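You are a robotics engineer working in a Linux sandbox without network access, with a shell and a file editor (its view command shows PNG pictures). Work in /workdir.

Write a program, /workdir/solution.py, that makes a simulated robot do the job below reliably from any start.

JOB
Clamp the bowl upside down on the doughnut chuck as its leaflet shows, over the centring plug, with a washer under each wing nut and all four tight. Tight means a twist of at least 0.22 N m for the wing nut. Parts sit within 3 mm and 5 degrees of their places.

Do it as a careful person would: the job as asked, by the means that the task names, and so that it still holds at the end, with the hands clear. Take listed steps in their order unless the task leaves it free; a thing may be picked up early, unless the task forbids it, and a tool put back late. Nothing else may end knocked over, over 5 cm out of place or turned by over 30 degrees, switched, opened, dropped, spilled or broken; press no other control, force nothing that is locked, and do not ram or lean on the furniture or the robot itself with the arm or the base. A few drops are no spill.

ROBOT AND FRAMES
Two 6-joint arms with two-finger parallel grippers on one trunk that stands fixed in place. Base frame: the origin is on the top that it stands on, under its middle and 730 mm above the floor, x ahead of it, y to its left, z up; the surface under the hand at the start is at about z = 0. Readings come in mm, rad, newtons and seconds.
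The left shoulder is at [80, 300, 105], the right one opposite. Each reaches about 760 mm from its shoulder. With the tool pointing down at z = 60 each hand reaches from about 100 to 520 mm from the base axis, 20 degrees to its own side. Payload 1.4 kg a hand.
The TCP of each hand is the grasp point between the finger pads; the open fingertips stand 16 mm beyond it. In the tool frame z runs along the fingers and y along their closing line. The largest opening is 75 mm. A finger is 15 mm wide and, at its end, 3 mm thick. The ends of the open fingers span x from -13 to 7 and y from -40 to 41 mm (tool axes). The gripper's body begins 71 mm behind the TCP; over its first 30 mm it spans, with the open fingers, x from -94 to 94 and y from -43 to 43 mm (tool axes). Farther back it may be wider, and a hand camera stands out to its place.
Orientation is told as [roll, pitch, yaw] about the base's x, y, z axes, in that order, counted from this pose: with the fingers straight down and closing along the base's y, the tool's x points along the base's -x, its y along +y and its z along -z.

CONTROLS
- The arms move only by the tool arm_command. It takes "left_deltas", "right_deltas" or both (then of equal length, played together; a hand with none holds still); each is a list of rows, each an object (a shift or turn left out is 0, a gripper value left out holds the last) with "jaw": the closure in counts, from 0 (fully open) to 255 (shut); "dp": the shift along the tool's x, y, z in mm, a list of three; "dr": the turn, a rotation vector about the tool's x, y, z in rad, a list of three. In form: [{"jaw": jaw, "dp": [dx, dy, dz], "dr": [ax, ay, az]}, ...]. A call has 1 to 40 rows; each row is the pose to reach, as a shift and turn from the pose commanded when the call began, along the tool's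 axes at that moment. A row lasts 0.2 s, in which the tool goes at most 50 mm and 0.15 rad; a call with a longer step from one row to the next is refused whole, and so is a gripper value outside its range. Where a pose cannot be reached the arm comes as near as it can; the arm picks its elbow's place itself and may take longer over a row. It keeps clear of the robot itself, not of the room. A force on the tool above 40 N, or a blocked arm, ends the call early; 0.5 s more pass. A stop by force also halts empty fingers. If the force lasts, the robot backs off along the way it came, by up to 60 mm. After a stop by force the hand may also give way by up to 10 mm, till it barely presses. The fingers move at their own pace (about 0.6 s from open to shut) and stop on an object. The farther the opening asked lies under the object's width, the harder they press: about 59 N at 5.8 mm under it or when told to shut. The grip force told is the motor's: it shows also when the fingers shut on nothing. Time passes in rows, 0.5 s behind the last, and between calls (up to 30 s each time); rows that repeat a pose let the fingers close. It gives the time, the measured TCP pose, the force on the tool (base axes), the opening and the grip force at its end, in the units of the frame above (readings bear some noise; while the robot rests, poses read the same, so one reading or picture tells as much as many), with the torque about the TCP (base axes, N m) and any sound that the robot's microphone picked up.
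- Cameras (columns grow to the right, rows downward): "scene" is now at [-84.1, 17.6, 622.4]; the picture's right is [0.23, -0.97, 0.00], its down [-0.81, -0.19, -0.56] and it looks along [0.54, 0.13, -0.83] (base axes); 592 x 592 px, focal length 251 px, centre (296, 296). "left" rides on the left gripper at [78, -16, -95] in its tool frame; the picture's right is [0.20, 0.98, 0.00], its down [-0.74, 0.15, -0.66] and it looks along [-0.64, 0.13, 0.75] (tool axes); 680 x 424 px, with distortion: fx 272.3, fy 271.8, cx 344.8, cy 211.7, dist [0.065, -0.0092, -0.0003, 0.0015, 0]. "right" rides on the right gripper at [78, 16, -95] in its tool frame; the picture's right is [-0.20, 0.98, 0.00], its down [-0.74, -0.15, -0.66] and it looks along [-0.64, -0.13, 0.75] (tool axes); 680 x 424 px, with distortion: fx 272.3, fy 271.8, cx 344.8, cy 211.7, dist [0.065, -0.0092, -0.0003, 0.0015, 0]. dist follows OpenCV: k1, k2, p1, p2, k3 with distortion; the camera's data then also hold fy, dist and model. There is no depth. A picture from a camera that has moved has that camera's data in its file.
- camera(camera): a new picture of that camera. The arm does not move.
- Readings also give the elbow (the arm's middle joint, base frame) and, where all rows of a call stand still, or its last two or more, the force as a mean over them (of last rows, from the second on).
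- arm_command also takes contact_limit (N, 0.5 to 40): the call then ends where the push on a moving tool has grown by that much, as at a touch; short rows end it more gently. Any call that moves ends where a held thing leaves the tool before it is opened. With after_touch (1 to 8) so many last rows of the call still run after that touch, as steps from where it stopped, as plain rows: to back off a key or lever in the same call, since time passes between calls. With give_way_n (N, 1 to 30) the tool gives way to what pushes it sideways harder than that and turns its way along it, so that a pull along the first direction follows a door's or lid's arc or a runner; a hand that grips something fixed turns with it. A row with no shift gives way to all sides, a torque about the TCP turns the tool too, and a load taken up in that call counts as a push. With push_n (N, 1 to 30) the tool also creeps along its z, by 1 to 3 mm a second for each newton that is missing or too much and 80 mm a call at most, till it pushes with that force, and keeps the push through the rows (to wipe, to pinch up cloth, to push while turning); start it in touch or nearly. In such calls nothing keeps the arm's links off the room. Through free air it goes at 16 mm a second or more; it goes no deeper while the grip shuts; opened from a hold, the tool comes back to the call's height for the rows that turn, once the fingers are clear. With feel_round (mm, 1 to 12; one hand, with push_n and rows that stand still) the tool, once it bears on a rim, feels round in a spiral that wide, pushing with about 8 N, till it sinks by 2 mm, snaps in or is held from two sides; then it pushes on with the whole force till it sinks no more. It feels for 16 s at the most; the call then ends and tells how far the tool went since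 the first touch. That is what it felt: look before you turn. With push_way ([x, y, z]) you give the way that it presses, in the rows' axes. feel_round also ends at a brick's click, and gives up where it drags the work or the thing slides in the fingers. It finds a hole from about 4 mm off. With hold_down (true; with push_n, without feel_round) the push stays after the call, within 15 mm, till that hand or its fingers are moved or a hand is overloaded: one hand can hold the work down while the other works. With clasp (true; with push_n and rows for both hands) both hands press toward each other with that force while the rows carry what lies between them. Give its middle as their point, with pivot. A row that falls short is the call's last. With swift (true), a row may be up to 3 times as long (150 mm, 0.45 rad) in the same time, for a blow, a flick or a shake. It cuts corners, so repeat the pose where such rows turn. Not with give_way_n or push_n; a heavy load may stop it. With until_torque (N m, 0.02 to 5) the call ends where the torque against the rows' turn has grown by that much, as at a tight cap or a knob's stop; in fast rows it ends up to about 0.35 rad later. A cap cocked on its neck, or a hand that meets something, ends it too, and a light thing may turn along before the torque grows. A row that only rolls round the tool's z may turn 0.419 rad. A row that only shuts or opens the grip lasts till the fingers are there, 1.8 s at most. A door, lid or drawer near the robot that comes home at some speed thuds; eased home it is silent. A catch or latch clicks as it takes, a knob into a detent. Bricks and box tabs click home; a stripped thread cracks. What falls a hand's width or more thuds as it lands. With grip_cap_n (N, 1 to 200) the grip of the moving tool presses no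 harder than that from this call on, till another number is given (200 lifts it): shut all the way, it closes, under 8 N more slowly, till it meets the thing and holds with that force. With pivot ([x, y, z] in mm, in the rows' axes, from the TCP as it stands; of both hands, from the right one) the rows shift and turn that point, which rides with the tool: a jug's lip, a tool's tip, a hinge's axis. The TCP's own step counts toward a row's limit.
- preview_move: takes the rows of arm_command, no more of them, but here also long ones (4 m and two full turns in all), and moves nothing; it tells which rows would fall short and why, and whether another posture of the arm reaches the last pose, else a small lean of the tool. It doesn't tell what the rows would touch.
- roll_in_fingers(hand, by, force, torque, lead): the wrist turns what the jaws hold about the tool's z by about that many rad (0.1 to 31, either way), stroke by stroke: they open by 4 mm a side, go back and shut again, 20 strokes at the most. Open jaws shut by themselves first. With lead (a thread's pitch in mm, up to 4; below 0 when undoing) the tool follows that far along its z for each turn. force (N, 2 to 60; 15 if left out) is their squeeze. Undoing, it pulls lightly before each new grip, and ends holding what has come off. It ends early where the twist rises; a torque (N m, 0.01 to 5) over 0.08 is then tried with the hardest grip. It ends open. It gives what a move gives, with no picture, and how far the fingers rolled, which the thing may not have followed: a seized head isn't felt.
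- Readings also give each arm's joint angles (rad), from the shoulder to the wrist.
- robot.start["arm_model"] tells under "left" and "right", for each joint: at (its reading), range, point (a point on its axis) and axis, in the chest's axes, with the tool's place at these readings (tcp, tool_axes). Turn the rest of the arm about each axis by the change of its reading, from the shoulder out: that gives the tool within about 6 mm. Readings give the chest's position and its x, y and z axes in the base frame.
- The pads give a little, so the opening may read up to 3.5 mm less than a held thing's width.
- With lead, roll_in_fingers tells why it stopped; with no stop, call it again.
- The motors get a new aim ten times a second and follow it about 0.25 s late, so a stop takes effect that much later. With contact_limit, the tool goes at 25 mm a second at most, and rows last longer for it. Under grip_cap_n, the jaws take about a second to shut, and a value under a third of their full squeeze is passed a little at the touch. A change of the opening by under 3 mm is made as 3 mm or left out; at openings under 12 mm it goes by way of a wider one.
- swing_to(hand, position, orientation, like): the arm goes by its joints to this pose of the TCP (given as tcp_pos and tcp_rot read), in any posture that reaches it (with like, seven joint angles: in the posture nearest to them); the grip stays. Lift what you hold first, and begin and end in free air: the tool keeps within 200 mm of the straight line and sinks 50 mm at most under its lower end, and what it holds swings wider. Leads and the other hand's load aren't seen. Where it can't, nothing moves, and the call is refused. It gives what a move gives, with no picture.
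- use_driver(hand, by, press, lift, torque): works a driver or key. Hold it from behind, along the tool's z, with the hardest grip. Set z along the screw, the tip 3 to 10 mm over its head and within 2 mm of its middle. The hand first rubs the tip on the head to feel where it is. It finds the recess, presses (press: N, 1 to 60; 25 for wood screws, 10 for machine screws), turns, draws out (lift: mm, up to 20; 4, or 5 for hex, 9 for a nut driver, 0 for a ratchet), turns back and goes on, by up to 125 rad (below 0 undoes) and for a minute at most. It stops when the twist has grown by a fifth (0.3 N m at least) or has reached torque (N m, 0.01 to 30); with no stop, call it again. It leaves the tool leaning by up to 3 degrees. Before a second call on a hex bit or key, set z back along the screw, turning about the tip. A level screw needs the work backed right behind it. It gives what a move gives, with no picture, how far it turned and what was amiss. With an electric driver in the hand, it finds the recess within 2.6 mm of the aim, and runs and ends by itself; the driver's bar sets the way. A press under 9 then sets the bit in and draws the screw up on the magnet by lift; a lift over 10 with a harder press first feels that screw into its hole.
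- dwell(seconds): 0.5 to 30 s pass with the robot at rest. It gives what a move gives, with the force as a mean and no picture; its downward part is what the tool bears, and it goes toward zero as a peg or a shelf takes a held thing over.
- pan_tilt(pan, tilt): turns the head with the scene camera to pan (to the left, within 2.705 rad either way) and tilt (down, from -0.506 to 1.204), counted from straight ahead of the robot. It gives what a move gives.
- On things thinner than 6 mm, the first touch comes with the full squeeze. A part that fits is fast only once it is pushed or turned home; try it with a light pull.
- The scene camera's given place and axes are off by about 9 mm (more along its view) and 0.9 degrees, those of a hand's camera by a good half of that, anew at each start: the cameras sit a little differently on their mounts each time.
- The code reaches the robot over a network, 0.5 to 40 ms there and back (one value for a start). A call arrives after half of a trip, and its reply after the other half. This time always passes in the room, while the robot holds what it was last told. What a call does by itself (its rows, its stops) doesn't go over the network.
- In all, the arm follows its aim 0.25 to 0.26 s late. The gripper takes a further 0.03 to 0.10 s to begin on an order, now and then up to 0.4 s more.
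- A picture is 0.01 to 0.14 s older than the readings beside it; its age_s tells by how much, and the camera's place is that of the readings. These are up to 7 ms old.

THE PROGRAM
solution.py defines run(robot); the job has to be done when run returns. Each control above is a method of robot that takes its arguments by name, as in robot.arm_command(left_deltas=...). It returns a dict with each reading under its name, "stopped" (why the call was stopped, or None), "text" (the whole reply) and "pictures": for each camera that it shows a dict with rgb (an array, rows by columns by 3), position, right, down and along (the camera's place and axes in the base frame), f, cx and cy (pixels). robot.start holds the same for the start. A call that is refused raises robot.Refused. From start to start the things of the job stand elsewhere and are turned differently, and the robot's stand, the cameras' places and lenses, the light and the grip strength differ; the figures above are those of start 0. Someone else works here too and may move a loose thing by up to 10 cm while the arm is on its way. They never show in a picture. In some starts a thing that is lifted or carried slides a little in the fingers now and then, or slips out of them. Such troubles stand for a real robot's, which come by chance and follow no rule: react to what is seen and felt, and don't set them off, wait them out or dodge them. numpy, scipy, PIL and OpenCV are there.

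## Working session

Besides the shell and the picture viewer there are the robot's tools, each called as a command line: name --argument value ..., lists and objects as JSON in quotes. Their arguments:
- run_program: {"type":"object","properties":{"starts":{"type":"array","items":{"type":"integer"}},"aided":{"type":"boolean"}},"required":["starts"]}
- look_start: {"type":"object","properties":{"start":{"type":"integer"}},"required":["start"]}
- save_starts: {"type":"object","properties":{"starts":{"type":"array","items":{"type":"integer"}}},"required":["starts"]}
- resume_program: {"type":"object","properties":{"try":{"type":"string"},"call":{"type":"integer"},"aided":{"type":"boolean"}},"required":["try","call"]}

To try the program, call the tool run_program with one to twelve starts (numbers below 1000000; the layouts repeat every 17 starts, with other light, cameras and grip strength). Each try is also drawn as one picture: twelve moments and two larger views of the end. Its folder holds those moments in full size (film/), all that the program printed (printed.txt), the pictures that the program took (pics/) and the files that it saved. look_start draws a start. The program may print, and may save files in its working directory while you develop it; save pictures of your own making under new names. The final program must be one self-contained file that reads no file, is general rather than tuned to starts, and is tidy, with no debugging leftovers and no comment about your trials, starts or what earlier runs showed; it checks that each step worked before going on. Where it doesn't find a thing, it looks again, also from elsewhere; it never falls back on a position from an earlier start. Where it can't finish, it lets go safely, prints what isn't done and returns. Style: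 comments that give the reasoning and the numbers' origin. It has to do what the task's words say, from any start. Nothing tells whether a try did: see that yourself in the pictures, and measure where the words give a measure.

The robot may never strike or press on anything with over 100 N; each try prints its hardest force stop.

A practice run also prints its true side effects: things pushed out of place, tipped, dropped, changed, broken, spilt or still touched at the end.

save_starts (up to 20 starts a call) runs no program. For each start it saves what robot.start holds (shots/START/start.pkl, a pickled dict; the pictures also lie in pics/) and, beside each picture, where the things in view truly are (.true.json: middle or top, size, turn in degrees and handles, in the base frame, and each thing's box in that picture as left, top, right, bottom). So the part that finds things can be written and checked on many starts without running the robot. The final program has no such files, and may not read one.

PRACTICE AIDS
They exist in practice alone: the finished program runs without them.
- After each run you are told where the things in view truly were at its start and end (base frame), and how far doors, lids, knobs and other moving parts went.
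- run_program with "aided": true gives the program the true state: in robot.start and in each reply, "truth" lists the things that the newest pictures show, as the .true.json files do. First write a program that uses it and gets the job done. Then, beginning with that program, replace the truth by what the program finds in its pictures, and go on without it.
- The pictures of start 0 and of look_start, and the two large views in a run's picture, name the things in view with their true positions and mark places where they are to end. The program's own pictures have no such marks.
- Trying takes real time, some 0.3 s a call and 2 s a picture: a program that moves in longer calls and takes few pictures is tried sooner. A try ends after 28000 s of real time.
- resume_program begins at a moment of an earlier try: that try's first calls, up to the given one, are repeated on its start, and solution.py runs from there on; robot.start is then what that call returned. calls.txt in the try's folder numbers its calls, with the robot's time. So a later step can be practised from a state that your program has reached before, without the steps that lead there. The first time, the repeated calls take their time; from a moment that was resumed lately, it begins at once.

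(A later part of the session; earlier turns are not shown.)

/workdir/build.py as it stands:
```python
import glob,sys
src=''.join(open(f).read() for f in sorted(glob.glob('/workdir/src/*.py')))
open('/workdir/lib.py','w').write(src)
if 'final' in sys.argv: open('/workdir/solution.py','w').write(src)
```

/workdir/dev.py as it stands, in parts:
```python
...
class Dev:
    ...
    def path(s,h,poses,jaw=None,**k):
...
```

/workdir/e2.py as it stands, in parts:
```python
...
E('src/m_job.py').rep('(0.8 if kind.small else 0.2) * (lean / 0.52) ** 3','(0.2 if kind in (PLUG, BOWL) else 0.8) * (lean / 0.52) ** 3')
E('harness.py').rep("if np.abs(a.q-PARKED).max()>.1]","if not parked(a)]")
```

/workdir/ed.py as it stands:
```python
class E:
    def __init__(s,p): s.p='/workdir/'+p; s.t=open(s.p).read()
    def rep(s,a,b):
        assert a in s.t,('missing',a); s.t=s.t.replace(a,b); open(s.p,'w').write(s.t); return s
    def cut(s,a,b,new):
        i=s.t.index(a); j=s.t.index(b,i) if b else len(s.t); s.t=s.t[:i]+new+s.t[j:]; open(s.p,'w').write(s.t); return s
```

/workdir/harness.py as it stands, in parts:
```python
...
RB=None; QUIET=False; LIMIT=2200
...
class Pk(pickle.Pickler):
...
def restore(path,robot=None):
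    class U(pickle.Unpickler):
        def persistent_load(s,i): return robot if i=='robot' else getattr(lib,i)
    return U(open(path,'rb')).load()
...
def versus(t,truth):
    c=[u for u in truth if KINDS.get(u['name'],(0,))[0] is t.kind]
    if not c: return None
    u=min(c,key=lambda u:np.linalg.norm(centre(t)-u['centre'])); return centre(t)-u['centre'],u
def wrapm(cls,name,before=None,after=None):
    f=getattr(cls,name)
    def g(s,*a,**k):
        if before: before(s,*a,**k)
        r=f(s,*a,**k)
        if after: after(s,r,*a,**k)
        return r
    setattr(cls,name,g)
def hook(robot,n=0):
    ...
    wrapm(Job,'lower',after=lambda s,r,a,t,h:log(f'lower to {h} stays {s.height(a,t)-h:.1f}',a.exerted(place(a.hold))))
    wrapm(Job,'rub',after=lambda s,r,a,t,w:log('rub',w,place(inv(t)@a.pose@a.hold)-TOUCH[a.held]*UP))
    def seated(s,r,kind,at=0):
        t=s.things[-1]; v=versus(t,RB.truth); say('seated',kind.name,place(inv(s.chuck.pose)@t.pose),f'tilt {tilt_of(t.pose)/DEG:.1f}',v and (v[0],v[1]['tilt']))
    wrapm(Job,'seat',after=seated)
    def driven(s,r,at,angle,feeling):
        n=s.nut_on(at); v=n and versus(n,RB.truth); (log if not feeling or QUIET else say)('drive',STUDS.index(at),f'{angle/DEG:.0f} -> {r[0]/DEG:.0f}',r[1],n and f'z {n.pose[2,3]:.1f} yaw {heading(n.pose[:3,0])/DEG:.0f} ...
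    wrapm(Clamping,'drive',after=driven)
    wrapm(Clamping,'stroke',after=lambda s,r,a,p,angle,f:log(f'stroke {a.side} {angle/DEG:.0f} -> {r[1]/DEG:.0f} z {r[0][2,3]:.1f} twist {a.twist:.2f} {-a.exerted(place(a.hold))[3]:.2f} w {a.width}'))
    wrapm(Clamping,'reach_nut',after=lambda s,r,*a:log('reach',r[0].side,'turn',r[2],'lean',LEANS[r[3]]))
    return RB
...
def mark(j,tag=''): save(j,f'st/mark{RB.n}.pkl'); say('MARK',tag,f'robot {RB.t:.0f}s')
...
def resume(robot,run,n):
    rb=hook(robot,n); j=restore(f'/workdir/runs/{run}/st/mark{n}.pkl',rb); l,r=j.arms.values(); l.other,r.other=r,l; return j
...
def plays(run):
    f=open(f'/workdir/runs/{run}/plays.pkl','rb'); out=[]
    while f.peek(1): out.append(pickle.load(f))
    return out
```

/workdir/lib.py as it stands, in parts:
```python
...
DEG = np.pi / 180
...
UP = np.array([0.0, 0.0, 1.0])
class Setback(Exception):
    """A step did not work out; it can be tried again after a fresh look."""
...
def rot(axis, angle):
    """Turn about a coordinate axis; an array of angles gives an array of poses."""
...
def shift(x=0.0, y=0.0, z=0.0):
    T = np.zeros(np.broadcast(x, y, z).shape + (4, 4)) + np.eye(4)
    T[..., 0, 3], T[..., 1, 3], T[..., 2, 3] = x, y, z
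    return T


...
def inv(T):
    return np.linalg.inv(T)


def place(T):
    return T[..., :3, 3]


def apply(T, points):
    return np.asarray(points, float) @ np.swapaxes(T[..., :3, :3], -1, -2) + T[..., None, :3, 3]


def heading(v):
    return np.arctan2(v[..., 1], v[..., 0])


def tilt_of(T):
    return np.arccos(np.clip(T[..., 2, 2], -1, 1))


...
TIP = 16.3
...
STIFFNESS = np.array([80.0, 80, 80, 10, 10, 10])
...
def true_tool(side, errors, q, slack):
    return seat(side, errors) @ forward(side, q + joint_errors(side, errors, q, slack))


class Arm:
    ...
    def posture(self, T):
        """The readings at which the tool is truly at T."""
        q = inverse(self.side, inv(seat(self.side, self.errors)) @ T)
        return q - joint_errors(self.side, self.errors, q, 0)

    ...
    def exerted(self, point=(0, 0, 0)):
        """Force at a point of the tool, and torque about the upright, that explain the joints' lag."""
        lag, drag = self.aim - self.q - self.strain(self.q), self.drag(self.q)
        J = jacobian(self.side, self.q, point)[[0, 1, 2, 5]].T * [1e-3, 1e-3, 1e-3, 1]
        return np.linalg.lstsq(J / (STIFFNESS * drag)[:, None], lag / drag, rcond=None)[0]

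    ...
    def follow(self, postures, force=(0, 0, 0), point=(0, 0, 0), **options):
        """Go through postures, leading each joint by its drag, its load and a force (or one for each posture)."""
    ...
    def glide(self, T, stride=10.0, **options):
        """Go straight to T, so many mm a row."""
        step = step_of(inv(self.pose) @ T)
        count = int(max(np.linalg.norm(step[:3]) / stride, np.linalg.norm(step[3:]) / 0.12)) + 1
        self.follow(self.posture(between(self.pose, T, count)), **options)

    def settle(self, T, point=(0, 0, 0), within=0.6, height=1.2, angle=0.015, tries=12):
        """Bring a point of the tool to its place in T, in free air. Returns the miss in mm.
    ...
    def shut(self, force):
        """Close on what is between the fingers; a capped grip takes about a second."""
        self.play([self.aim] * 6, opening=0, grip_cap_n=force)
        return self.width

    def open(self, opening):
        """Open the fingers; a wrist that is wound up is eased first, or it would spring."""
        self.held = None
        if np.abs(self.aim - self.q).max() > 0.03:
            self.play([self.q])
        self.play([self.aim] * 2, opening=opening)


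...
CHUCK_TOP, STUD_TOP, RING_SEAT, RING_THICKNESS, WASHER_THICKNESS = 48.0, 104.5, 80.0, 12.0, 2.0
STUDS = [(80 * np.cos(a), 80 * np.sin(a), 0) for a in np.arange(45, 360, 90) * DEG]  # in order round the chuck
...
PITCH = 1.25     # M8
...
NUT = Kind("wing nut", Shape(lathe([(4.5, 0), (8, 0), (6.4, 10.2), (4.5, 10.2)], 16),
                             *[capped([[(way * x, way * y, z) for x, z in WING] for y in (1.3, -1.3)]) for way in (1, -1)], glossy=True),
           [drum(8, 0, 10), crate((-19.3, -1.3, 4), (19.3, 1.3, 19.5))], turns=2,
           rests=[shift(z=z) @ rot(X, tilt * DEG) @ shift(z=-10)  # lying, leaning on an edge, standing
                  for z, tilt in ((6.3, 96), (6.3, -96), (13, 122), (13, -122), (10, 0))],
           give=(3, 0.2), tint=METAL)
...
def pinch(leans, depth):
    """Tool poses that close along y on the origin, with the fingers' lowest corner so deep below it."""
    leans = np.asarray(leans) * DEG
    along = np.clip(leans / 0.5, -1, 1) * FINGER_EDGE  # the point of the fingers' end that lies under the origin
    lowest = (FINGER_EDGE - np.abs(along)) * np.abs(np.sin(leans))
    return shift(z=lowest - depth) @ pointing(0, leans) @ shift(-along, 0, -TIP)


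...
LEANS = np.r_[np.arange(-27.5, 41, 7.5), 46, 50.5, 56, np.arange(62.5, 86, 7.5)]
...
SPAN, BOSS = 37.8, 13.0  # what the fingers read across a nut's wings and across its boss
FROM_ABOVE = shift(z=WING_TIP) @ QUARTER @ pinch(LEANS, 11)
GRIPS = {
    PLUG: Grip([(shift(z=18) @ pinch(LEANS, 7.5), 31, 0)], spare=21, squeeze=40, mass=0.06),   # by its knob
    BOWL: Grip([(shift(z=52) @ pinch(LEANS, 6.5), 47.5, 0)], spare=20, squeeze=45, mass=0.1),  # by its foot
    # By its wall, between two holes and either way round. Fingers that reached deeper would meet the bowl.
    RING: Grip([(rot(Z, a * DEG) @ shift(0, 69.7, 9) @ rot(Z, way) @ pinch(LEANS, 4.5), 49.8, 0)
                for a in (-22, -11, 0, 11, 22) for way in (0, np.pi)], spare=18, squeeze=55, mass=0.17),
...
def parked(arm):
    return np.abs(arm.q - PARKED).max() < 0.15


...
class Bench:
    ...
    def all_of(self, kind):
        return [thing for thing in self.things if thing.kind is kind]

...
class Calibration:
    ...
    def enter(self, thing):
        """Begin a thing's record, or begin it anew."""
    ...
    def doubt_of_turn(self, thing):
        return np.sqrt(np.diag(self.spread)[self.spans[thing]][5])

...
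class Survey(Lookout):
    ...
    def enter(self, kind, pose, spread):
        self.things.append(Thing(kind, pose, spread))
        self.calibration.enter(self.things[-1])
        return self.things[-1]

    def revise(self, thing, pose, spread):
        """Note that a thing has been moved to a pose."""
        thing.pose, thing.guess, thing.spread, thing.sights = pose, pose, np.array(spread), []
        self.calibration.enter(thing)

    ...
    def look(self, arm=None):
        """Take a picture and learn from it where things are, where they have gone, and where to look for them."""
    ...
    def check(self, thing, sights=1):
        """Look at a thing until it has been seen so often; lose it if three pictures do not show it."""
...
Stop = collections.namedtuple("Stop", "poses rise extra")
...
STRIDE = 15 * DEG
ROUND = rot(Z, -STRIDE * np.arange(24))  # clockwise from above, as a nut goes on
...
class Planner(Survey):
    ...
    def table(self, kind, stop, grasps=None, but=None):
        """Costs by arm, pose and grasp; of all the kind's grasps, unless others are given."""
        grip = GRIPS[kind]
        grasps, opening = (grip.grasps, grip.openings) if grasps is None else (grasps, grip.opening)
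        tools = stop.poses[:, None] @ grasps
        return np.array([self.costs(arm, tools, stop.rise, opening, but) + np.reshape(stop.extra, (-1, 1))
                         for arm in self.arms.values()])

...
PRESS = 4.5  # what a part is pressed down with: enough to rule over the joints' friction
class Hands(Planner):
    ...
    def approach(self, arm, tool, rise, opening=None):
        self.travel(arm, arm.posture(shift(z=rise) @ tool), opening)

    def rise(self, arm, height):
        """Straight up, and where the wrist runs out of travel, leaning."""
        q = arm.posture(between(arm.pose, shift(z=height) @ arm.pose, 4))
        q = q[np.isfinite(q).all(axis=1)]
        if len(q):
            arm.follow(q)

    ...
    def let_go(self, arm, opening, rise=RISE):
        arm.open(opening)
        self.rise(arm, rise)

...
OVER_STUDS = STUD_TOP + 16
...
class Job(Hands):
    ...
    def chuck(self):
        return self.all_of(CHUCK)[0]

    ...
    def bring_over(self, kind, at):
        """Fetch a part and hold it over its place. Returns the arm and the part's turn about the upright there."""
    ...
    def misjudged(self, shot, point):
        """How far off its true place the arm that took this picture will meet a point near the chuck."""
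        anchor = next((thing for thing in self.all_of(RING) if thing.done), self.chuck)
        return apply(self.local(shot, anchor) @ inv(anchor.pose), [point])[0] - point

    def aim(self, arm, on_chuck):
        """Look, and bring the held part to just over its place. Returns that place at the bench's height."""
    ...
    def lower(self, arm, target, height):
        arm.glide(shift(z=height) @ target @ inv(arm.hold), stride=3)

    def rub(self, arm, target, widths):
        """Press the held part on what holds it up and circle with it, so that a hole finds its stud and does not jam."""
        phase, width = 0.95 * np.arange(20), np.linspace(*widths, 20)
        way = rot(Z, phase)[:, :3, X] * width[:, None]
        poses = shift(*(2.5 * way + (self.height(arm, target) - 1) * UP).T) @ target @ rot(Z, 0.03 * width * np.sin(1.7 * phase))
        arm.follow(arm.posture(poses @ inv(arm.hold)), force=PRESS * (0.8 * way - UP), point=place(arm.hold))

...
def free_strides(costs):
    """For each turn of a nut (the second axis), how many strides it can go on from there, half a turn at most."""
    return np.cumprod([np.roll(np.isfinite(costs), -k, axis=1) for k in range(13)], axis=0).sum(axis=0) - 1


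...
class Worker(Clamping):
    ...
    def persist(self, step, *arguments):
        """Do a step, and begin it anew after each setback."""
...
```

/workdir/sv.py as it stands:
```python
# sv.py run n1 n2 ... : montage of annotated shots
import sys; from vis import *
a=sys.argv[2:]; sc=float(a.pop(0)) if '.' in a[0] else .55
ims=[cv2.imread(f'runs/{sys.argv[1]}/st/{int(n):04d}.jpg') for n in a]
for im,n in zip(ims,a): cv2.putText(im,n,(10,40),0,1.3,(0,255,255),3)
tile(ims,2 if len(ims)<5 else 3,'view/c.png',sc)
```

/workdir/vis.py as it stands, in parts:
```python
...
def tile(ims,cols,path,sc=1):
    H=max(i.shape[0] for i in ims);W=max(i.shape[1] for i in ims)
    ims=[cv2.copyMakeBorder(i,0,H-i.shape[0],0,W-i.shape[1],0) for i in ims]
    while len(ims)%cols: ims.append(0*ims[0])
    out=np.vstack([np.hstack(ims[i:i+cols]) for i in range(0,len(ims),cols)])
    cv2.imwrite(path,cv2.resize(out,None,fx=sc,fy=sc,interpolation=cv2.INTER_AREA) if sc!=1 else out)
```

```bash
cd /workdir; export OMP_NUM_THREADS=1 OPENBLAS_NUM_THREADS=1; cat > src/n_nuts.py <<'E'


# ---------------------------------------------------------------- the nuts

NUT_SEAT = RING_SEAT + RING_THICKNESS + WASHER_THICKNESS - 0.8  # the cork gives a little
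OVER_NUTS = OVER_STUDS + 12
# The job asks for 0.22 N m. The wrist's own friction reads as 0.1, so this is about 0.4 on the nut.
TIGHT = 0.5
# A nut can be held with the hand turned on by so many strides from the grip across the wing tips. From 5 to 7
# the pads lie on the boss, and at 7 a wing lies on a pad as well, so that nothing can slip. At 8 and 9 the
# closing fingers push the nut on until it lies as at 7, which is rough for a nut that is nearly tight.
# These are the costs, in strides.
HOLDS = np.tile([14, np.inf, np.inf, np.inf, np.inf, 7, 5, 0, 9, 12, np.inf, np.inf], 2)
PUSHED = np.maximum(np.arange(24) % 12 - 7, 0)
# The way of shut fingertips that flick a wing on by half a turn: round the nut's near side, 9 mm over its foot,
# with x pointing away from the hand. The fingers' width leaves the wing at SWEPT.
SWEEP = np.array([(0, -17), (-7, -13.5), (-12, -6.5), (-13, 1), (-10.5, 8), (-4.5, 12.5), (3, 13.5), (10, 11.5)])
SWEPT = 28 * DEG
SWEEPS = np.array([shift(SWEEP[:, X] - 5 * np.cos(lean * DEG), SWEEP[:, Y], 9) @ pinch(lean, 0) for lean in LEANS[LEANS > 20]])


def screwed(pose, angle):
    """A nut's pose after so many rad clockwise."""
    return pose @ rot(Z, -angle) @ shift(z=-PITCH * angle / (2 * np.pi))


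class Clamping(Job):
    """Starts the nuts, spins them down with a fingertip, and tightens them stroke by stroke."""

    def nut_on(self, at):
        for nut in self.all_of(NUT):
            if np.linalg.norm((place(inv(self.chuck.pose) @ nut.pose) - at)[:2]) < 5 and nut.pose[Z, 3] > NUT_SEAT - 5:
                nut.done = True
                return nut
        return None

    def on_stud(self, at, pose):
        """The pose on that stud's axis with the same height and heading."""
        return shift(*apply(self.chuck.pose, [at])[0, :2], pose[Z, 3]) @ rot(Z, heading(pose[:3, X]))

    def turn(self, arm, pose, angle, **options):
        """Turn the tool about a nut's axis, and return the nut's pose after that."""
        way = screwed(pose, np.linspace(0, angle, int(abs(angle) / 0.13) + 2)[1:])
        arm.follow(arm.posture(way @ inv(arm.hold)), point=place(arm.hold), **options)
        return way[-1]

    def start_nut(self, at):
        """Set a nut on a stud and turn it under a light push, until a pull shows that the thread has taken it."""
        arm, on_chuck = self.bring_over(NUT, at)
        stop = Stop(shift(z=STUD_TOP) @ self.chuck.pose @ on_chuck @ ROUND, 6, 0)
        angle = STRIDE * np.clip(free_strides(self.table(NUT, stop, inv(arm.hold)[None]))[self.number(arm), 0, 0], 1, 6)
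        for attempt in range(5):
            target = self.aim(arm, on_chuck)
            try:
                self.lower(arm, target, STUD_TOP - 5)
                self.rub(arm, target, (0.5 + 0.2 * attempt, 0.15))
                pose = shift(z=self.height(arm, target) - 1) @ target
                pose = self.turn(arm, pose, angle, force=-PRESS * UP)
                # A loose nut follows this pull by 8 mm or more; on the thread, the wrist gives 3 at most.
                height = self.height(arm, target)
                arm.follow(arm.posture(shift(z=5) @ arm.pose), force=4 * UP, point=place(arm.hold))
                if self.height(arm, target) < height + 5:
                    arm.glide(pose @ inv(arm.hold), stride=3)
                    break
            except Setback:
                # It may be on the thread by now, so it must not be carried off. A look will tell.
                pose = self.on_stud(at, arm.pose @ arm.hold)
                break
            arm.glide(shift(z=14) @ pose @ inv(arm.hold))
            self.turn(arm, shift(z=14) @ pose, -angle)
        else:
            raise Setback("the wing nut does not take the thread")
        self.let_go(arm, GRIPS[NUT].opening, OVER_NUTS - pose[Z, 3])
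        nut = self.enter(NUT, pose, (1, 1, 2, 0.02, 0.02, 0.15))
        self.look(arm)
        if not self.check(nut):
            raise Setback("the wing nut has not stayed on its stud")

    def spin(self, nut, at, halves):
        """Flick a nut on by so many half turns. Returns whether the fingers have got through."""
        foot = shift(*place(self.on_stud(at, nut.pose)))
        tools = shift(z=-PITCH * halves / 2) @ foot @ ROUND[:, None, None] @ SWEEPS[:, [0, 3, 5, 7]]
        costs = [self.costs(arm, tools, 25, 0, nut).max(axis=-1) + parked(arm) for arm in self.arms.values()]
        if np.isinf(costs).all():
            raise Setback("no hand can spin the wing nut")
        number, turn, lean = np.unravel_index(np.argmin(costs), np.shape(costs))
        arm, tips, foot = list(self.arms.values())[number], (0, 0, TIP), foot @ ROUND[turn]
        self.approach(arm, foot @ SWEEPS[lean, 0], 20, 0)
        foot = shift(*self.misjudged(self.look(arm), place(foot))) @ foot
        # The first sweep begins a little behind the wing that has the way before it.
        wing = (heading((inv(foot) @ nut.pose)[:3, X]) - SWEPT - 0.3) % np.pi + SWEPT + 0.3
        first, done, through = np.argmax(heading(SWEEP) % (2 * np.pi) < wing + 80 * DEG), 0, True
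        try:
            while through and done < halves:
                way = shift(z=-PITCH * done / 2) @ foot @ SWEEPS[lean, first:]
                over = shift(z=17) @ [arm.pose if done else way[0], way[0]]
                arm.follow(arm.posture(np.concatenate([over[[0, 0, 1, 1]], way[[0, 0]], way])), point=tips)
                through = np.linalg.norm(apply(arm.pose, [tips]) - apply(way[-1], [tips])) < 7
                first, done = 0, done + 1
        except Stopped:
            through = False
        finally:
            pose = shift(z=-PITCH * (done - 0.5) / 2) @ foot @ rot(Z, SWEPT)
            self.revise(nut, self.on_stud(at, pose), (0.5, 0.5, 0.6 + 0.2 * done, 0.01, 0.01, 0.3 if through else 1.0))
        self.rise(arm, 22)
        self.look(arm)
        return through

    def ways_to_turn(self, nut, pose):
        """Costs, free strides and merits of holding a nut, each by arm, turn of the hand and lean."""
        costs = self.table(NUT, Stop(pose @ ROUND, OVER_NUTS - pose[Z, 3], 0), FROM_ABOVE, nut)
        strides = free_strides(costs)
        return costs, strides, np.where(strides > 0, np.minimum(strides + PUSHED[:, None], 12) - costs - HOLDS[:, None], -np.inf)

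    def reach_nut(self, nut, at):
        """Bring open fingers round a nut from above. Returns the arm, the nut's pose as it meets it, and the way to hold it."""
        if self.calibration.doubt_of_turn(nut) > 0.2 and not self.check(nut, len(nut.sights) + 1):
            raise Setback("the wing nut is not on its stud")
        for _ in range(3):
            pose = self.on_stud(at, nut.pose)
            merits = self.ways_to_turn(nut, pose)[2]
            if np.isinf(merits.max()):
                raise Setback("no hand can turn the wing nut on")
            number, turn, lean = np.unravel_index(np.argmax(merits), merits.shape)
            arm = list(self.arms.values())[number]
            self.approach(arm, pose @ ROUND[turn] @ FROM_ABOVE[lean], OVER_NUTS - pose[Z, 3], GRIPS[NUT].opening)
            shot = self.look(arm)
            if abs(heading((inv(pose) @ nut.pose)[:3, X])) < 0.12:
                break
        pose = shift(*self.misjudged(shot, place(pose)) + (nut.pose - pose)[Z, 3] * UP) @ pose
        arm.hold = inv(ROUND[turn] @ FROM_ABOVE[lean])
        arm.glide(pose @ inv(arm.hold), stride=6)
        arm.settle(pose @ inv(arm.hold), (0, 0, TIP), within=1.5, height=1.5, angle=0.03, tries=3)
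        return arm, pose, turn, lean

    def swing_back(self, arm, nut, pose, turn, lean):
        """Turn the open fingers back for the next stroke, unless coming anew from above gains much. Returns the hand's new turn."""
        costs, _, merits = self.ways_to_turn(nut, pose)
        turns = (turn - np.arange(16)) % 24
        free = np.cumprod(np.isfinite(costs[self.number(arm), turns[1:], lean]))
        options = np.where(np.r_[1, free], merits[self.number(arm), turns, lean], -np.inf)
        back = np.argmax(options)
        if options[back] <= merits.max() - 4:
            return None
        self.turn(arm, pose, -back * STRIDE)
        return turns[back]

    def stroke(self, arm, pose, angle):
        """Turn a nut that is held. Returns its pose, how far it went and whether it is tight."""
        # Against a tight nut the twist grows by 0.06 N m a degree, and by a third of that as a nut comes to bear.
        done, step = 0.0, 4 * DEG
        while done < angle - 1e-6:
            step = min(step, angle - done)
            pose, done = self.turn(arm, pose, step), done + step
            # Both measures are noisy, and the joints' lag reads a little higher than the motors' torque.
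            twist = min(arm.twist, -arm.exerted(place(arm.hold))[3] - 0.07)
            if twist > TIGHT:
                return pose, done, True
            step = min(2 * step, 20 * DEG) if twist < 0.2 else 4 * DEG
        return pose, done, False

    def drive(self, at, angle):
        """Turn a nut on by an angle, or until it is tight. Returns how far it went and whether it is."""
        nut, done, tight = self.nut_on(at), 0.0, False
        while done < angle - 1e-6 and not tight:
            arm, pose, turn, lean = self.reach_nut(nut, at)
            start, doubt = pose, 1.0
            try:
                while turn is not None:
                    strides = self.ways_to_turn(nut, pose)[1][self.number(arm), turn, lean]
                    width = arm.shut(55)
                    if width < BOSS - 3 or (width > SPAN - 3) != (turn % 12 == 0):
                        raise Setback(f"the fingers closed to {width:.0f} mm on the wing nut")
                    pose, done, turn = screwed(pose, PUSHED[turn] * STRIDE), done + PUSHED[turn] * STRIDE, turn - PUSHED[turn]
                    arm.hold = inv(ROUND[turn] @ FROM_ABOVE[lean])
                    pose, part, tight = self.stroke(arm, pose, np.clip(angle - done, 0.05, max(strides, 1) * STRIDE))
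                    arm.open(GRIPS[NUT].opening)
                    if tight:
                        # Under that twist the wrist gives, and pads on the boss slip until a wing catches.
                        lost = 0.08 + STRIDE * (turn % 12 > 0) * (7 - turn % 12)
                        pose, part = screwed(pose, -lost), part - lost
                    done += part
                    turn = None if tight or done > angle - 1e-6 else self.swing_back(arm, nut, pose, turn, lean)
                doubt = 0.4 if BOSS + 4 < width < SPAN - 3 else 0.1
            finally:
                self.revise(nut, self.on_stud(at, nut.pose @ inv(start) @ pose), (0.5, 0.5, 0.4 + doubt / 2, 0.01, 0.01, doubt))
            self.rise(arm, OVER_NUTS - pose[Z, 3])
            self.look(arm)
        return done, tight

    def run_down(self, at):
        """Put a nut on a stud and spin it down to just over its washer. The ring rocks on the bowl, so none may go first."""
        for _ in range(6):
            if self.nut_on(at) is None:
                self.start_nut(at)
            nut = self.nut_on(at)
            if nut is None or not self.check(nut):
                raise Setback("the wing nut is not on its stud")
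            halves = int((nut.pose[Z, 3] - NUT_SEAT - 0.3) / (PITCH / 2))
            if halves < 1:
                return
            self.spin(nut, at, min(halves, 10))
        raise Setback("the wing nut does not go down")

    def pull_up(self, at):
        if self.nut_on(at) is None:
            self.run_down(at)
        return self.drive(at, np.pi)

    def tighten(self):
        """Crosswise, half a turn at most at a time, until a whole round finds every nut tight already."""
        firm = 0
        for at in [STUDS[k] for k in (0, 2, 1, 3)] * 12:
            angle, tight = self.persist(self.pull_up, at)
            firm = firm + 1 if tight and angle < 20 * DEG else int(tight)
            if firm == 4:
                return
        raise Setback("the wing nuts do not get tight")
E
python3 - <<'E'
from ed import E
e=E('harness.py')
e.rep("def driven(s,r,at,angle,feeling):","def driven(s,r,at,angle):").rep("(log if not feeling or QUIET else say)","(log if QUIET else say)").rep("lambda s,r,a,p,angle,f:","lambda s,r,a,p,angle:")
e.rep("    wrapm(Clamping,'stroke'","""    def spun(s,r,n,at,halves):
        v=versus(n,RB.truth); a=next(a for a in s.arms.values() if not parked(a)); (log if QUIET else say)('spin',STUDS.index(at),halves,r,a.side,f'lean {180-tilt_of(a.pose)/DEG:.0f} z {n._z:.1f} -> {n.guess[2,3]:.1f} {n.pose[2,3]:.1f} yaw {heading(n.guess[:3,0])/DEG:.0f} {heading(n.pose[:3,0])/DEG:.0f} seen {len(n.sights)}',v and (v[1]['centre'][2],v[1]['yaw']))
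    wrapm(Clamping,'spin',before=lambda s,n,*a:setattr(n,'_z',n.pose[2,3]),after=spun)
    wrapm(Clamping,'stroke'""")
E
python3 build.py; cat > exp_spin.py <<'E'
import sys; sys.path.insert(0,'/workdir')
from harness import *
def run(robot):
    s=os.getcwd()[-2:]; j=resume(robot,'042_start'+s,{'30':249,'20':224}[s])
    for at in STUDS[:2]:
        j.persist(j.start_nut,at); nut=j.nut_on(at); mark(j)
        for h in ((1,1,3,5) if at is STUDS[0] else (10,)): j.spin(nut,at,h); j.check(nut)
        j.run_down(at); mark(j)
E
cp exp_spin.py solution.py
```

```text
(no output)
```

resume_program --try "042_start30" --call 249 --aided true

```text
start 30: the program crashed; ended at 640 s after 93 calls; force stops 0; side effects: none; picture: runs/046_start30/film.png
truly, at the start (base frame, mm): centring plug middle [391.0, -522.0, 13.0], turned -48.0 degrees; turned bowl middle [740.0, -466.0, 28.0], turned 37.0 degrees; plywood clamp ring middle [399.0, 88.0, 6.0], turned -56.0 degrees; steel washer middle [47.0, -152.0, 19.0], turned -21.0 degrees; steel washer middle [99.0, -172.0, 19.0], turned -21.0 degrees; steel washer middle [152.0, -192.0, 19.0], turned -21.0 degrees; steel washer middle [204.0, -212.0, 19.0], turned -21.0 degrees; wing nut middle [309.0, -45.0, 6.0], turned -10.0 degrees; wing nut middle [178.0, 22.0, 6.0], turned 162.0 degrees; wing nut middle [462.0, -105.0, 6.0], turned -178.0 degrees; wing nut middle [289.0, -112.0, 6.0], turned 39.0 degrees; ring rest middle [238.0, 201.0, 8.0], turned -60.0 degrees; long peg board middle [134.0, -159.0, 11.0], turned -21.0 degrees; chuck leaflet middle [773.0, -160.0, 133.0], turned -45.0 degrees
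truly, at the end (base frame, mm): turned bowl middle [489.0, -269.0, 76.0], turned 65.0 degrees; plywood clamp ring middle [489.0, -269.0, 86.0], turned -135.0 degrees; steel washer middle [569.0, -269.0, 94.0], turned 44.0 degrees; steel washer middle [489.0, -348.0, 93.0], turned 179.0 degrees; steel washer middle [489.0, -189.0, 94.0], turned -165.0 degrees; wing nut middle [309.0, -45.0, 6.0], turned -10.0 degrees; wing nut middle [178.0, 22.0, 6.0], turned 162.0 degrees; wing nut middle [488.0, -189.0, 111.0], turned -111.0 degrees; wing nut middle [289.0, -112.0, 6.0], turned 39.0 degrees; chuck leaflet middle [773.0, -160.0, 133.0], turned -45.0 degrees; long peg board middle [133.0, -160.0, 11.0], turned -21.0 degrees; ring rest middle [238.0, 201.0, 8.0], turned -60.0 degrees
292 MARK  robot 559s
297 spin 0 1 False right lean 22 z 100.3 -> 100.3 100.4 yaw 43 75 seen 1 (111.0, -106.0)
302 spin 0 1 False right lean 22 z 100.4 -> 100.5 100.5 yaw 43 76 seen 1 (111.0, -106.0)
307 spin 0 3 False right lean 23 z 100.5 -> 100.8 100.6 yaw 43 75 seen 1 (111.0, -106.0)
312 spin 0 5 False right lean 23 z 100.6 -> 100.2 100.3 yaw 43 66 seen 1 (111.0, -107.0)
317 spin 0 10 False right lean 22 z 100.3 -> 100.1 100.5 yaw 43 -107 seen 1 (111.0, -107.0)
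322 spin 0 10 False right lean 22 z 100.5 -> 100.0 100.4 yaw 43 73 seen 1 (111.0, -108.0)
327 spin 0 10 False right lean 23 z 100.4 -> 99.9 100.4 yaw 43 72 seen 1 (111.0, -109.0)
332 spin 0 10 False right lean 23 z 100.4 -> 100.0 100.4 yaw 43 9 seen 1 (111.0, -110.0)
337 spin 0 10 False right lean 22 z 100.4 -> 99.7 100.0 yaw 43 70 seen 1 (111.0, -110.0)
342 spin 0 10 False right lean 23 z 100.0 -> 99.2 99.9 yaw 43 70 seen 1 (111.0, -111.0)
342 SETBACK the wing nut does not go down
Traceback (most recent call last):
  File "solution.py", line 8, in run
    j.run_down(at); mark(j)
    ~~~~~~~~~~^^^^
  File "/workdir/lib.py", line 2222, in run_down
    raise Setback("the wing nut does not go down")
lib.Setback: the wing nut does not go down
```

```bash
cd /workdir; export OMP_NUM_THREADS=1; sed -n '/^292/,/^303/p' runs/046_start30/log.txt | cut -c1-250; grep -n "" runs/046_start30/calls.txt | sed -n '293,303p' | cut -c1-260; cat > t43.py <<'E'
from harness import *
j=restore('runs/046_start30/st/mark292.pkl'); nut=j.nut_on(STUDS[0]); arm=j.arms['right']
print(place(nut.pose),heading(nut.pose[:3,0])/DEG)
for n,side,q0,aim0,last,aim,q,strain,fn in plays('046_start30'):
    if 292<n<303:
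        F=lambda q: apply(true_tool(side,arm.errors,q,0),[(5,0,TIP)])[0]-place(nut.pose)
        print(n,fn,F(q0),F(aim),F(q),(aim-q)*STIFFNESS)
E
python3 t43.py; python3 sv.py 046_start30 0.55 294 297 299 302
```

```text
292 look right leafl 0.61 ring 0.74 bowl 0.65 washe 0.64 washe 0.76 washe 0.60 wing  0.66 | miss
292 MARK  robot 559s
294 look right leafl 0.53 ring 0.77 bowl 0.64 washe 0.63 washe 0.68 washe 0.70 wing  0.64 | miss
297 look right leafl 0.51 ring 0.79 bowl 0.62 washe 0.66 washe 0.65 wing  0.65 | miss
297 spin 0 1 False right lean 22 z 100.3 -> 100.3 100.4 yaw 43 75 seen 1 (111.0, -106.0)
299 look right leafl 0.54 ring 0.78 bowl 0.63 washe 0.62 washe 0.71 washe 0.64 wing  0.66 | miss
302 look right leafl 0.51 ring 0.78 bowl 0.64 washe 0.69 washe 0.61 wing  0.64 | miss
302 spin 0 1 False right lean 22 z 100.4 -> 100.5 100.5 yaw 43 76 seen 1 (111.0, -106.0)
304 look right leafl 0.55 ring 0.81 bowl 0.67 washe 0.60 washe 0.70 washe 0.71 wing  0.66 | miss
307 look right leafl 0.51 ring 0.79 bowl 0.65 washe 0.66 washe 0.61 wing  0.68 | miss
307 spin 0 3 False right lean 23 z 100.5 -> 100.8 100.6 yaw 43 75 seen 1 (111.0, -106.0)
309 look right leafl 0.49 ring 0.82 bowl 0.66 washe 0.60 washe 0.62 washe 0.72 wing  0.65 | miss
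312 look right leafl 0.50 ring 0.79 bowl 0.69 washe 0.66 washe 0.59 wing  0.56 | miss
312 spin 0 5 False right lean 23 z 100.6 -> 100.2 100.3 yaw 43 66 seen 1 (111.0, -107.0)
314 look right leafl 0.53 ring 0.79 bowl 0.65 washe 0.62 washe 0.64 washe 0.70 wing  0.63 | miss
317 look right leafl 0.49 ring 0.80 bowl 0.65 washe 0.69 washe 0.67 wing  0.67 | miss
317 spin 0 10 False right lean 22 z 100.3 -> 100.1 100.5 yaw 43 -107 seen 1 (111.0, -107.0)
319 look right leafl 0.54 ring 0.80 bowl 0.69 washe 0.61 washe 0.71 washe 0.73 wing  0.66 | miss
322 look right leafl 0.52 ring 0.81 bowl 0.68 washe 0.67 washe 0.61 wing  0.65 | miss
322 spin 0 10 False right lean 22 z 100.5 -> 100.0 100.4 yaw 43 73 seen 1 (111.0, -108.0)
324 look right leafl 0.54 ring 0.81 bowl 0.67 washe 0.55 washe 0.69 washe 0.72 wing  0.64 | miss
327 look right leafl 0.51 ring 0.78 bowl 0.66 washe 0.66 washe 0.58 wing  0.65 | miss
327 spin 0 10 False right lean 23 z 100.4 -> 99.9 100.4 yaw 43 72 seen 1 (111.0, -109.0)
329 look right leafl 0.54 ring 0.83 bowl 0.69 washe 0.58 washe 0.69 washe 0.73 wing  0.67 | miss
332 look right leafl 0.49 ring 0.78 bowl 0.68 washe 0.70 washe 0.63 wing  0.47 | miss
332 spin 0 10 False right lean 23 z 100.4 -> 100.0 100.4 yaw 43 9 seen 1 (111.0, -110.0)
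334 look right leafl 0.54 ring 0.80 bowl 0.67 washe 0.51 washe 0.64 washe 0.72 wing  0.49 | miss
337 look right leafl 0.51 ring 0.79 bowl 0.65 washe 0.67 washe 0.61 wing  0.67 | miss
337 spin 0 10 False right lean 22 z 100.4 -> 99.7 100.0 yaw 43 70 seen 1 (111.0, -110.0)
339 look right leafl 0.55 ring 0.79 bowl 0.67 washe 0.62 washe 0.64 washe 0.72 wing  0.67 | miss
342 look right leafl 0.51 ring 0.79 bowl 0.66 washe 0.68 washe 0.58 wing  0.67 | miss
342 spin 0 10 False right lean 23 z 100.0 -> 99.2 99.9 yaw 43 70 seen 1 (111.0, -111.0)
342 SETBACK the wing nut does not go down
293:293 562.3 s arm_command
294:294 562.4 s camera
295:295 565.5 s arm_command
296:296 566.8 s arm_command
297:297 566.9 s camera
298:298 571.4 s arm_command
299:299 571.5 s camera
300:300 574.6 s arm_command
301:301 575.9 s arm_command
302:302 576.0 s camera
303:303 578.6 s arm_command
[ 488.67 -189.34  100.31] -105.42481840907193
293 follow [-4.22  0.59 36.17] [ -0.22 -18.84  22.31] [  1.49 -17.1   27.96] [-0.44 -0.23  1.99 -0.13 -0.07 -0.03]
295 follow [  1.49 -17.1   27.96] [3.58 9.69 6.51] [-9.72  9.27  7.95] [-0.38  1.66 -1.44 -0.34  0.03 -0.09]
296 follow [-9.72  9.27  7.95] [-9.24  8.89 27.23] [-10.41   9.86  28.78] [-0.17  0.73 -0.69  0.05  0.01 -0.01]
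298 follow [-10.41   9.86  28.78] [ -4.14 -16.18  21.72] [  0.35 -17.59  29.95] [ 0.22  0.13  2.03 -0.05 -0.05  0.04]
300 follow [  0.35 -17.59  29.95] [ 3.25 10.85  6.7 ] [-10.     8.59   7.48] [-0.21  1.15 -0.78 -0.44 -0.01 -0.06]
301 follow [-10.     8.59   7.48] [-9.53  8.19 26.74] [-9.92  7.88 29.99] [ 0.02  0.52  0.18 -0.03 -0.    0.  ]
```

View /workdir/view/c.png

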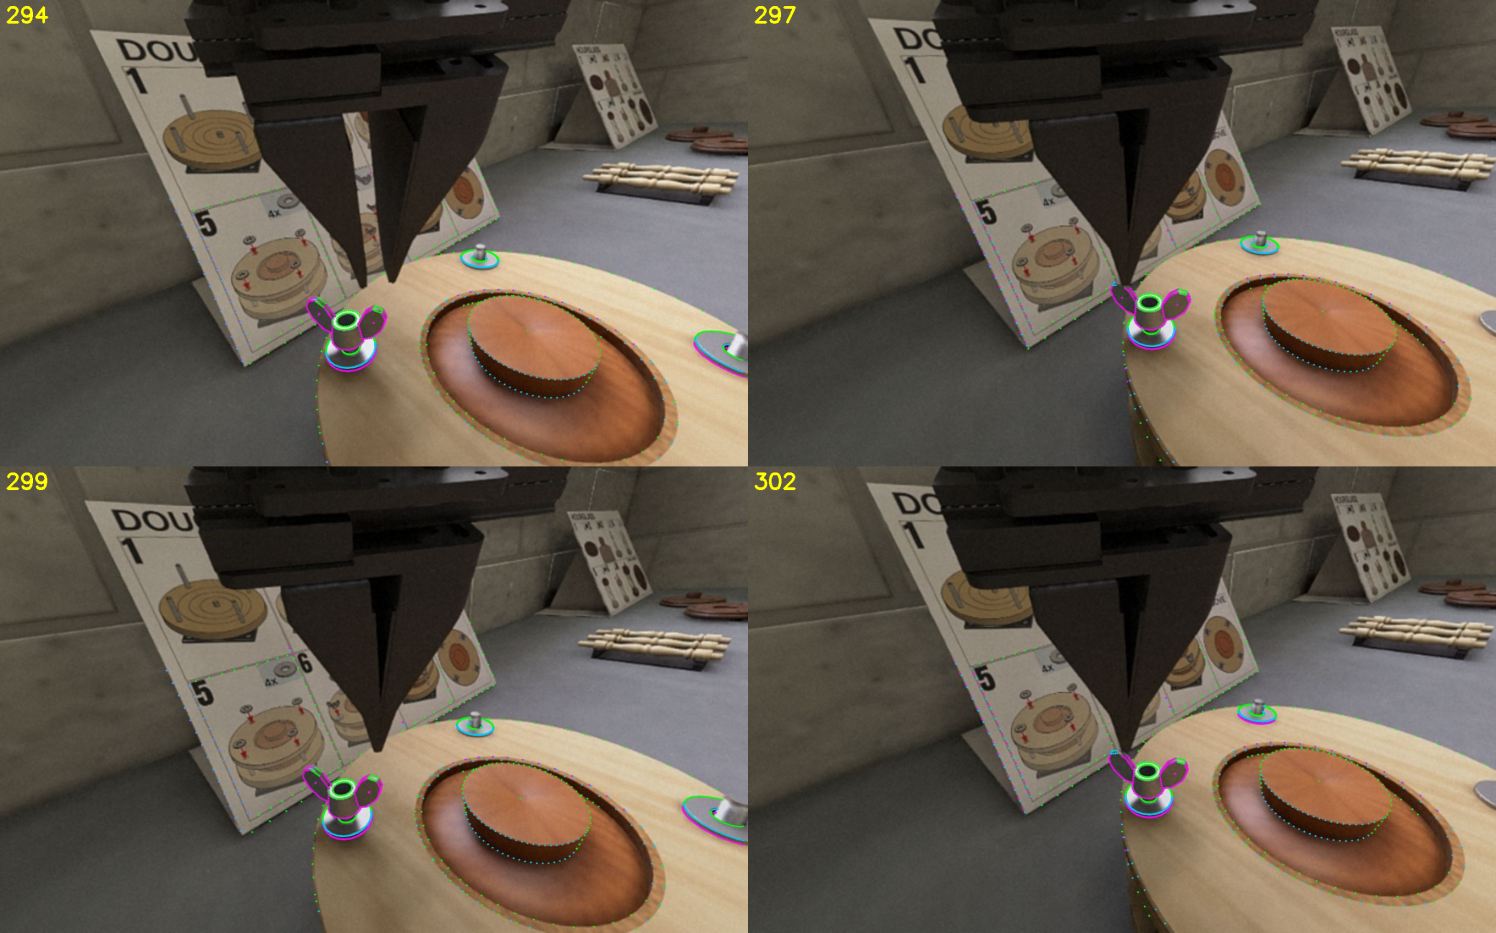

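```bash
cd /workdir; export OMP_NUM_THREADS=1; for r in 042_start30 042_start20 042_start26; do grep -h "stroke" runs/$r/log.txt | head -34 | awk '{print $10,$11}' | python3 -c "
import sys,numpy as np; a=np.loadtxt(sys.stdin); print(np.median(a,0),a.std(0))"; done; grep -h "stroke" runs/042_start30/log.txt | head -12; cat > t43.py <<'E'
from harness import *
for run in ('042_start30','042_start20'):
    P=plays(run); out=[]
    for n,side,q0,aim0,last,aim,q,strain,fn in P:
        if 260<n<690 and abs(q[5]-q0[5])>.8: out.append((np.sign(q[5]-q0[5]),(aim-q)[5]*10))
    out=np.array(out)
    for s in (1,-1): print(run,s,np.percentile(out[out[:,0]==s,1],[10,30,50,70,90]).round(3))
E
python3 t43.py
```

```text
[0.075 0.105] [0.01815209 0.06629662]
[0.1  0.16] [0.03272513 0.08487779]
[0.09 0.1 ] [0.02216055 0.0327674 ]
303 stroke right 60 -> 60 z 100.3 twist 0.06 0.13 w 13.8
307 stroke right 105 -> 105 z 100.0 twist 0.08 0.10 w 37.1
311 stroke right 60 -> 60 z 99.7 twist 0.08 0.20 w 13.8
315 stroke right 105 -> 105 z 99.4 twist 0.09 0.12 w 36.8
319 stroke right 60 -> 60 z 99.1 twist 0.07 0.21 w 13.8
323 stroke right 105 -> 105 z 98.7 twist 0.11 0.06 w 36.8
327 stroke right 60 -> 60 z 98.5 twist 0.09 0.05 w 14.1
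331 stroke right 105 -> 105 z 98.1 twist 0.11 0.15 w 37.1
335 stroke right 60 -> 60 z 97.8 twist 0.07 0.20 w 13.8
339 stroke right 105 -> 105 z 97.5 twist 0.09 0.20 w 37.1
343 stroke right 60 -> 60 z 97.2 twist 0.07 0.11 w 13.8
347 stroke right 105 -> 105 z 96.9 twist 0.10 0.05 w 36.8
042_start30 1 [0.04 0.07 0.1  0.12 0.16]
042_start30 -1 [-0.08 -0.06 -0.04 -0.03 -0.02]
042_start20 1 [0.01 0.08 0.11 0.13 0.17]
042_start20 -1 [-0.09 -0.07 -0.05 -0.04  0.  ]
```

```bash
cd /workdir; export OMP_NUM_THREADS=1 OPENBLAS_NUM_THREADS=1; python3 - <<'E'
from ed import E
e=E('src/n_nuts.py')
e.cut('# The way of shut fingertips','def screwed','''# Shut fingertips flick a wing on by half a turn round the nut's near side, while the hand turns along by 30 degrees.
# These are the wing's headings on the way, counted from the hand's; at the first the fingers come down behind it.
SWEEP = np.r_[250, np.linspace(215, 35, 11)] * DEG
FLICK = 5.5  # a free nut takes 0.05 N m


def sweep(lean):
    """The tool's poses on that way, with the fingers' lowest corner 9 mm over the nut's foot."""
    hand = np.interp(SWEEP, SWEEP[[-1, 1]], (-15 * DEG, 15 * DEG))
    wing, front = SWEEP - hand, min(10.6 / np.tan(lean * DEG), 13.5 * np.cos(lean * DEG))
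    # The leading corner of the fingers' end is 15 mm from the axis.
    x, y = 15 * np.cos(np.minimum(wing, np.pi)) - 1.3 * np.sin(wing), 15 * np.sin(wing) + 1.3 * np.cos(wing)
    return rot(Z, hand) @ shift(x - front, y - np.interp(wing, (1.2, 1.8), (0, 3.2)), 9) @ pinch(lean, 0)


SWEEPS = np.array([sweep(lean) for lean in LEANS[LEANS > 15]])


''')
e.rep('SWEEPS[:, [0, 3, 5, 7]]','SWEEPS[:, [0, 4, 8, -1]]')
e.cut('        # The first sweep begins','        except Stopped','''        # The first sweep begins at the wing that has the way before it.
        wing = (heading((inv(foot) @ nut.pose)[:3, X]) - SWEEP[-1] - 0.3) % np.pi + SWEEP[-1] + 0.3
        first, done, through = max(np.argmax(SWEEP < wing) - 3, 0), 0, True
        pushes = FLICK * (foot @ rot(Z, SWEEP - np.pi / 2))[:, :3, X]
        try:
            while through and done < halves:
                way = shift(z=-PITCH * done / 2) @ foot @ SWEEPS[lean, first:]
                over = shift(z=17) @ [last if done else way[0], way[0]]
                force = np.vstack([np.zeros((6 + (done > 0), 3)), pushes[first + 1:] * np.minimum(np.arange(1, len(way)) / 2, 1)[:, None]])
                arm.follow(arm.posture(np.concatenate([[last] if done else over[:0], over[[0, 0, 1, 1]], way[[0]], way])), force=force, point=tips)
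                last = way[-1]
                self.lag = inv(foot)[:3, :3] @ (apply(arm.pose, [tips]) - apply(last, [tips]))[0]
                self.lags.append(self.lag.round(0))
                through = True
                first, done = 0, done + 1
            arm.follow(arm.posture(last))
''')
e.rep('@ foot @ rot(Z, SWEPT)','@ foot @ rot(Z, SWEEP[-1])').rep("        foot = shift(*place(self.on_stud(at, nut.pose)))\n","        foot, self.lags = shift(*place(self.on_stud(at, nut.pose))), []\n")
E('harness.py').rep("""seen {len(n.sights)}',v and (v[1]['centre'][2],v[1]['yaw']))
    wrapm(Clamping,'spin'""","""seen {len(n.sights)}',v and (v[1]['centre'][2],v[1]['yaw']),*s.lags)
    wrapm(Clamping,'spin'""")
E
python3 build.py; cat > solution.py <<'E'
import sys; sys.path.insert(0,'/workdir')
from harness import *
def run(robot):
    j=resume(robot,'046_start30',292); at=STUDS[0]; nut=j.nut_on(at)
    for h in (1,1,1,3,3): j.spin(nut,at,h); j.check(nut)
E
```

```text
(no output)
```

resume_program --try "046_start30" --call 292 --aided true

```text
start 30: the program ran to its end; ended at 629 s after 34 calls; force stops 0; side effects: none; picture: runs/047_start30/film.png
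truly, at the start (base frame, mm): centring plug middle [391.0, -522.0, 13.0], turned -48.0 degrees; turned bowl middle [740.0, -466.0, 28.0], turned 37.0 degrees; plywood clamp ring middle [399.0, 88.0, 6.0], turned -56.0 degrees; steel washer middle [47.0, -152.0, 19.0], turned -21.0 degrees; steel washer middle [99.0, -172.0, 19.0], turned -21.0 degrees; steel washer middle [152.0, -192.0, 19.0], turned -21.0 degrees; steel washer middle [204.0, -212.0, 19.0], turned -21.0 degrees; wing nut middle [309.0, -45.0, 6.0], turned -10.0 degrees; wing nut middle [178.0, 22.0, 6.0], turned 162.0 degrees; wing nut middle [462.0, -105.0, 6.0], turned -178.0 degrees; wing nut middle [289.0, -112.0, 6.0], turned 39.0 degrees; ring rest middle [238.0, 201.0, 8.0], turned -60.0 degrees; long peg board middle [134.0, -159.0, 11.0], turned -21.0 degrees; chuck leaflet middle [773.0, -160.0, 133.0], turned -45.0 degrees
truly, at the end (base frame, mm): turned bowl middle [489.0, -269.0, 76.0], turned 65.0 degrees; plywood clamp ring middle [489.0, -269.0, 86.0], turned -135.0 degrees; steel washer middle [569.0, -269.0, 94.0], turned 44.0 degrees; steel washer middle [489.0, -348.0, 93.0], turned 179.0 degrees; steel washer middle [489.0, -189.0, 94.0], turned -165.0 degrees; wing nut middle [309.0, -45.0, 6.0], turned -10.0 degrees; wing nut middle [178.0, 22.0, 6.0], turned 162.0 degrees; wing nut middle [488.0, -189.0, 111.0], turned -147.0 degrees; wing nut middle [289.0, -112.0, 6.0], turned 39.0 degrees; chuck leaflet middle [773.0, -160.0, 133.0], turned -45.0 degrees; long peg board middle [133.0, -160.0, 11.0], turned -21.0 degrees; ring rest middle [238.0, 201.0, 8.0], turned -60.0 degrees
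298 spin 0 1 True right lean 17 z 100.3 -> 100.1 99.8 yaw 50 50 seen 1 (111.0, -172.0) [ 18. -13.   5.]
304 spin 0 1 True right lean 18 z 99.8 -> 99.6 99.6 yaw 50 56 seen 1 (111.0, -160.0) [ 21. -26.   7.]
310 spin 0 1 True right lean 20 z 99.6 -> 99.2 99.4 yaw 50 33 seen 1 (111.0, -158.0) [ 19. -26.   7.]
318 spin 0 3 True right lean 21 z 99.4 -> 97.8 98.8 yaw 50 27 seen 1 (111.0, -154.0) [ 23. -28.   6.] [ 19. -28.   7.] [ 22. -26.   5.]
326 spin 0 3 True right lean 21 z 98.8 -> 97.6 99.2 yaw 50 46 seen 1 (111.0, -147.0) [ 21. -27.   6.] [ 21. -26.   6.] [ 23. -25.   5.]
```

```bash
cd /workdir; export OMP_NUM_THREADS=1 OPENBLAS_NUM_THREADS=1; python3 - <<'E'
from ed import E
e=E('src/n_nuts.py')
e.cut('# Shut fingertips flick','def screwed','''# Shut fingertips flick a nut on by half a turn in two straight pushes, 11 mm from its axis: across its near side,
# then along its left. Each ends where the wing slips off, and leads by a force to make up for the soft wrist.
# Rows: the front of the fingers' end (x away from the hand), their lowest corner over the nut's foot, that force's way.
FLICK = np.array([(5, 14, 26, 0, 0), (-11, -21, 26, 0, 0), (-11, -21, 14, 0, 0), (-11, -21, 9, 0, 0), (-11, -21, 9, 0, 0),
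                  *[(-11, y, 9, 0, share) for y, share in zip(np.linspace(-13, 13, 5), (0, 0.4, 0.8, 1, 1))], (-11, 13, 9, 0, 1),
                  (-21, 24, 9, 0, 0), (-22, 14, 9, 0, 0), (-21, 14, 9, 0, 0),
                  *[(x, 14, 9, share, 0) for x, share in zip(np.linspace(-12, 15, 5), (0, 0.4, 0.8, 1, 1))]])
FLICKED = 32 * DEG  # where that leaves a wing
# The tool's poses on that way, by lean. The fingers' end is 13 mm broad, and the wings stand 10.6 mm over its corner.
FLICKS = np.array([shift(*FLICK[:, :3].T) @ shift(-min(10.6 / np.tan(lean * DEG), 13 * np.cos(lean * DEG))) @ pinch(lean, 0)
                   for lean in LEANS[LEANS > 10]])


''')
e.rep('SWEEPS[:, [0, 4, 8, -1]]','FLICKS[:, [4, 11, -1]]')
e.cut('        self.approach(arm, foot @ SWEEPS','        except Stopped','''        self.approach(arm, foot @ FLICKS[lean, 1], 3, 0)
        foot = shift(*self.misjudged(self.look(arm), place(foot))) @ foot
        done, through = 0, True
        try:
            while through and done < halves:
                way, first = shift(z=-PITCH * done / 2) @ foot @ FLICKS[lean], int(done == 0)
                arm.follow(arm.posture(way[first:]), force=force * FLICK[first:, 3:] @ foot[:3, :2].T, point=tips)
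                self.lags.append((inv(foot)[:3, :3] @ (apply(arm.pose, [tips]) - apply(way[-1], [tips]))[0]).round(0))
                done += 1
''')
e.rep('@ foot @ rot(Z, SWEEP[-1])','@ foot @ rot(Z, FLICKED)').rep('def spin(self, nut, at, halves):','def spin(self, nut, at, halves, force=6.0):')
e.rep('''        self.rise(arm, 22)
        self.look(arm)''','''        arm.follow(arm.posture(foot @ FLICKS[lean, :2]))
        self.look(arm)''')
E
python3 build.py
```

```text
(no output)
```

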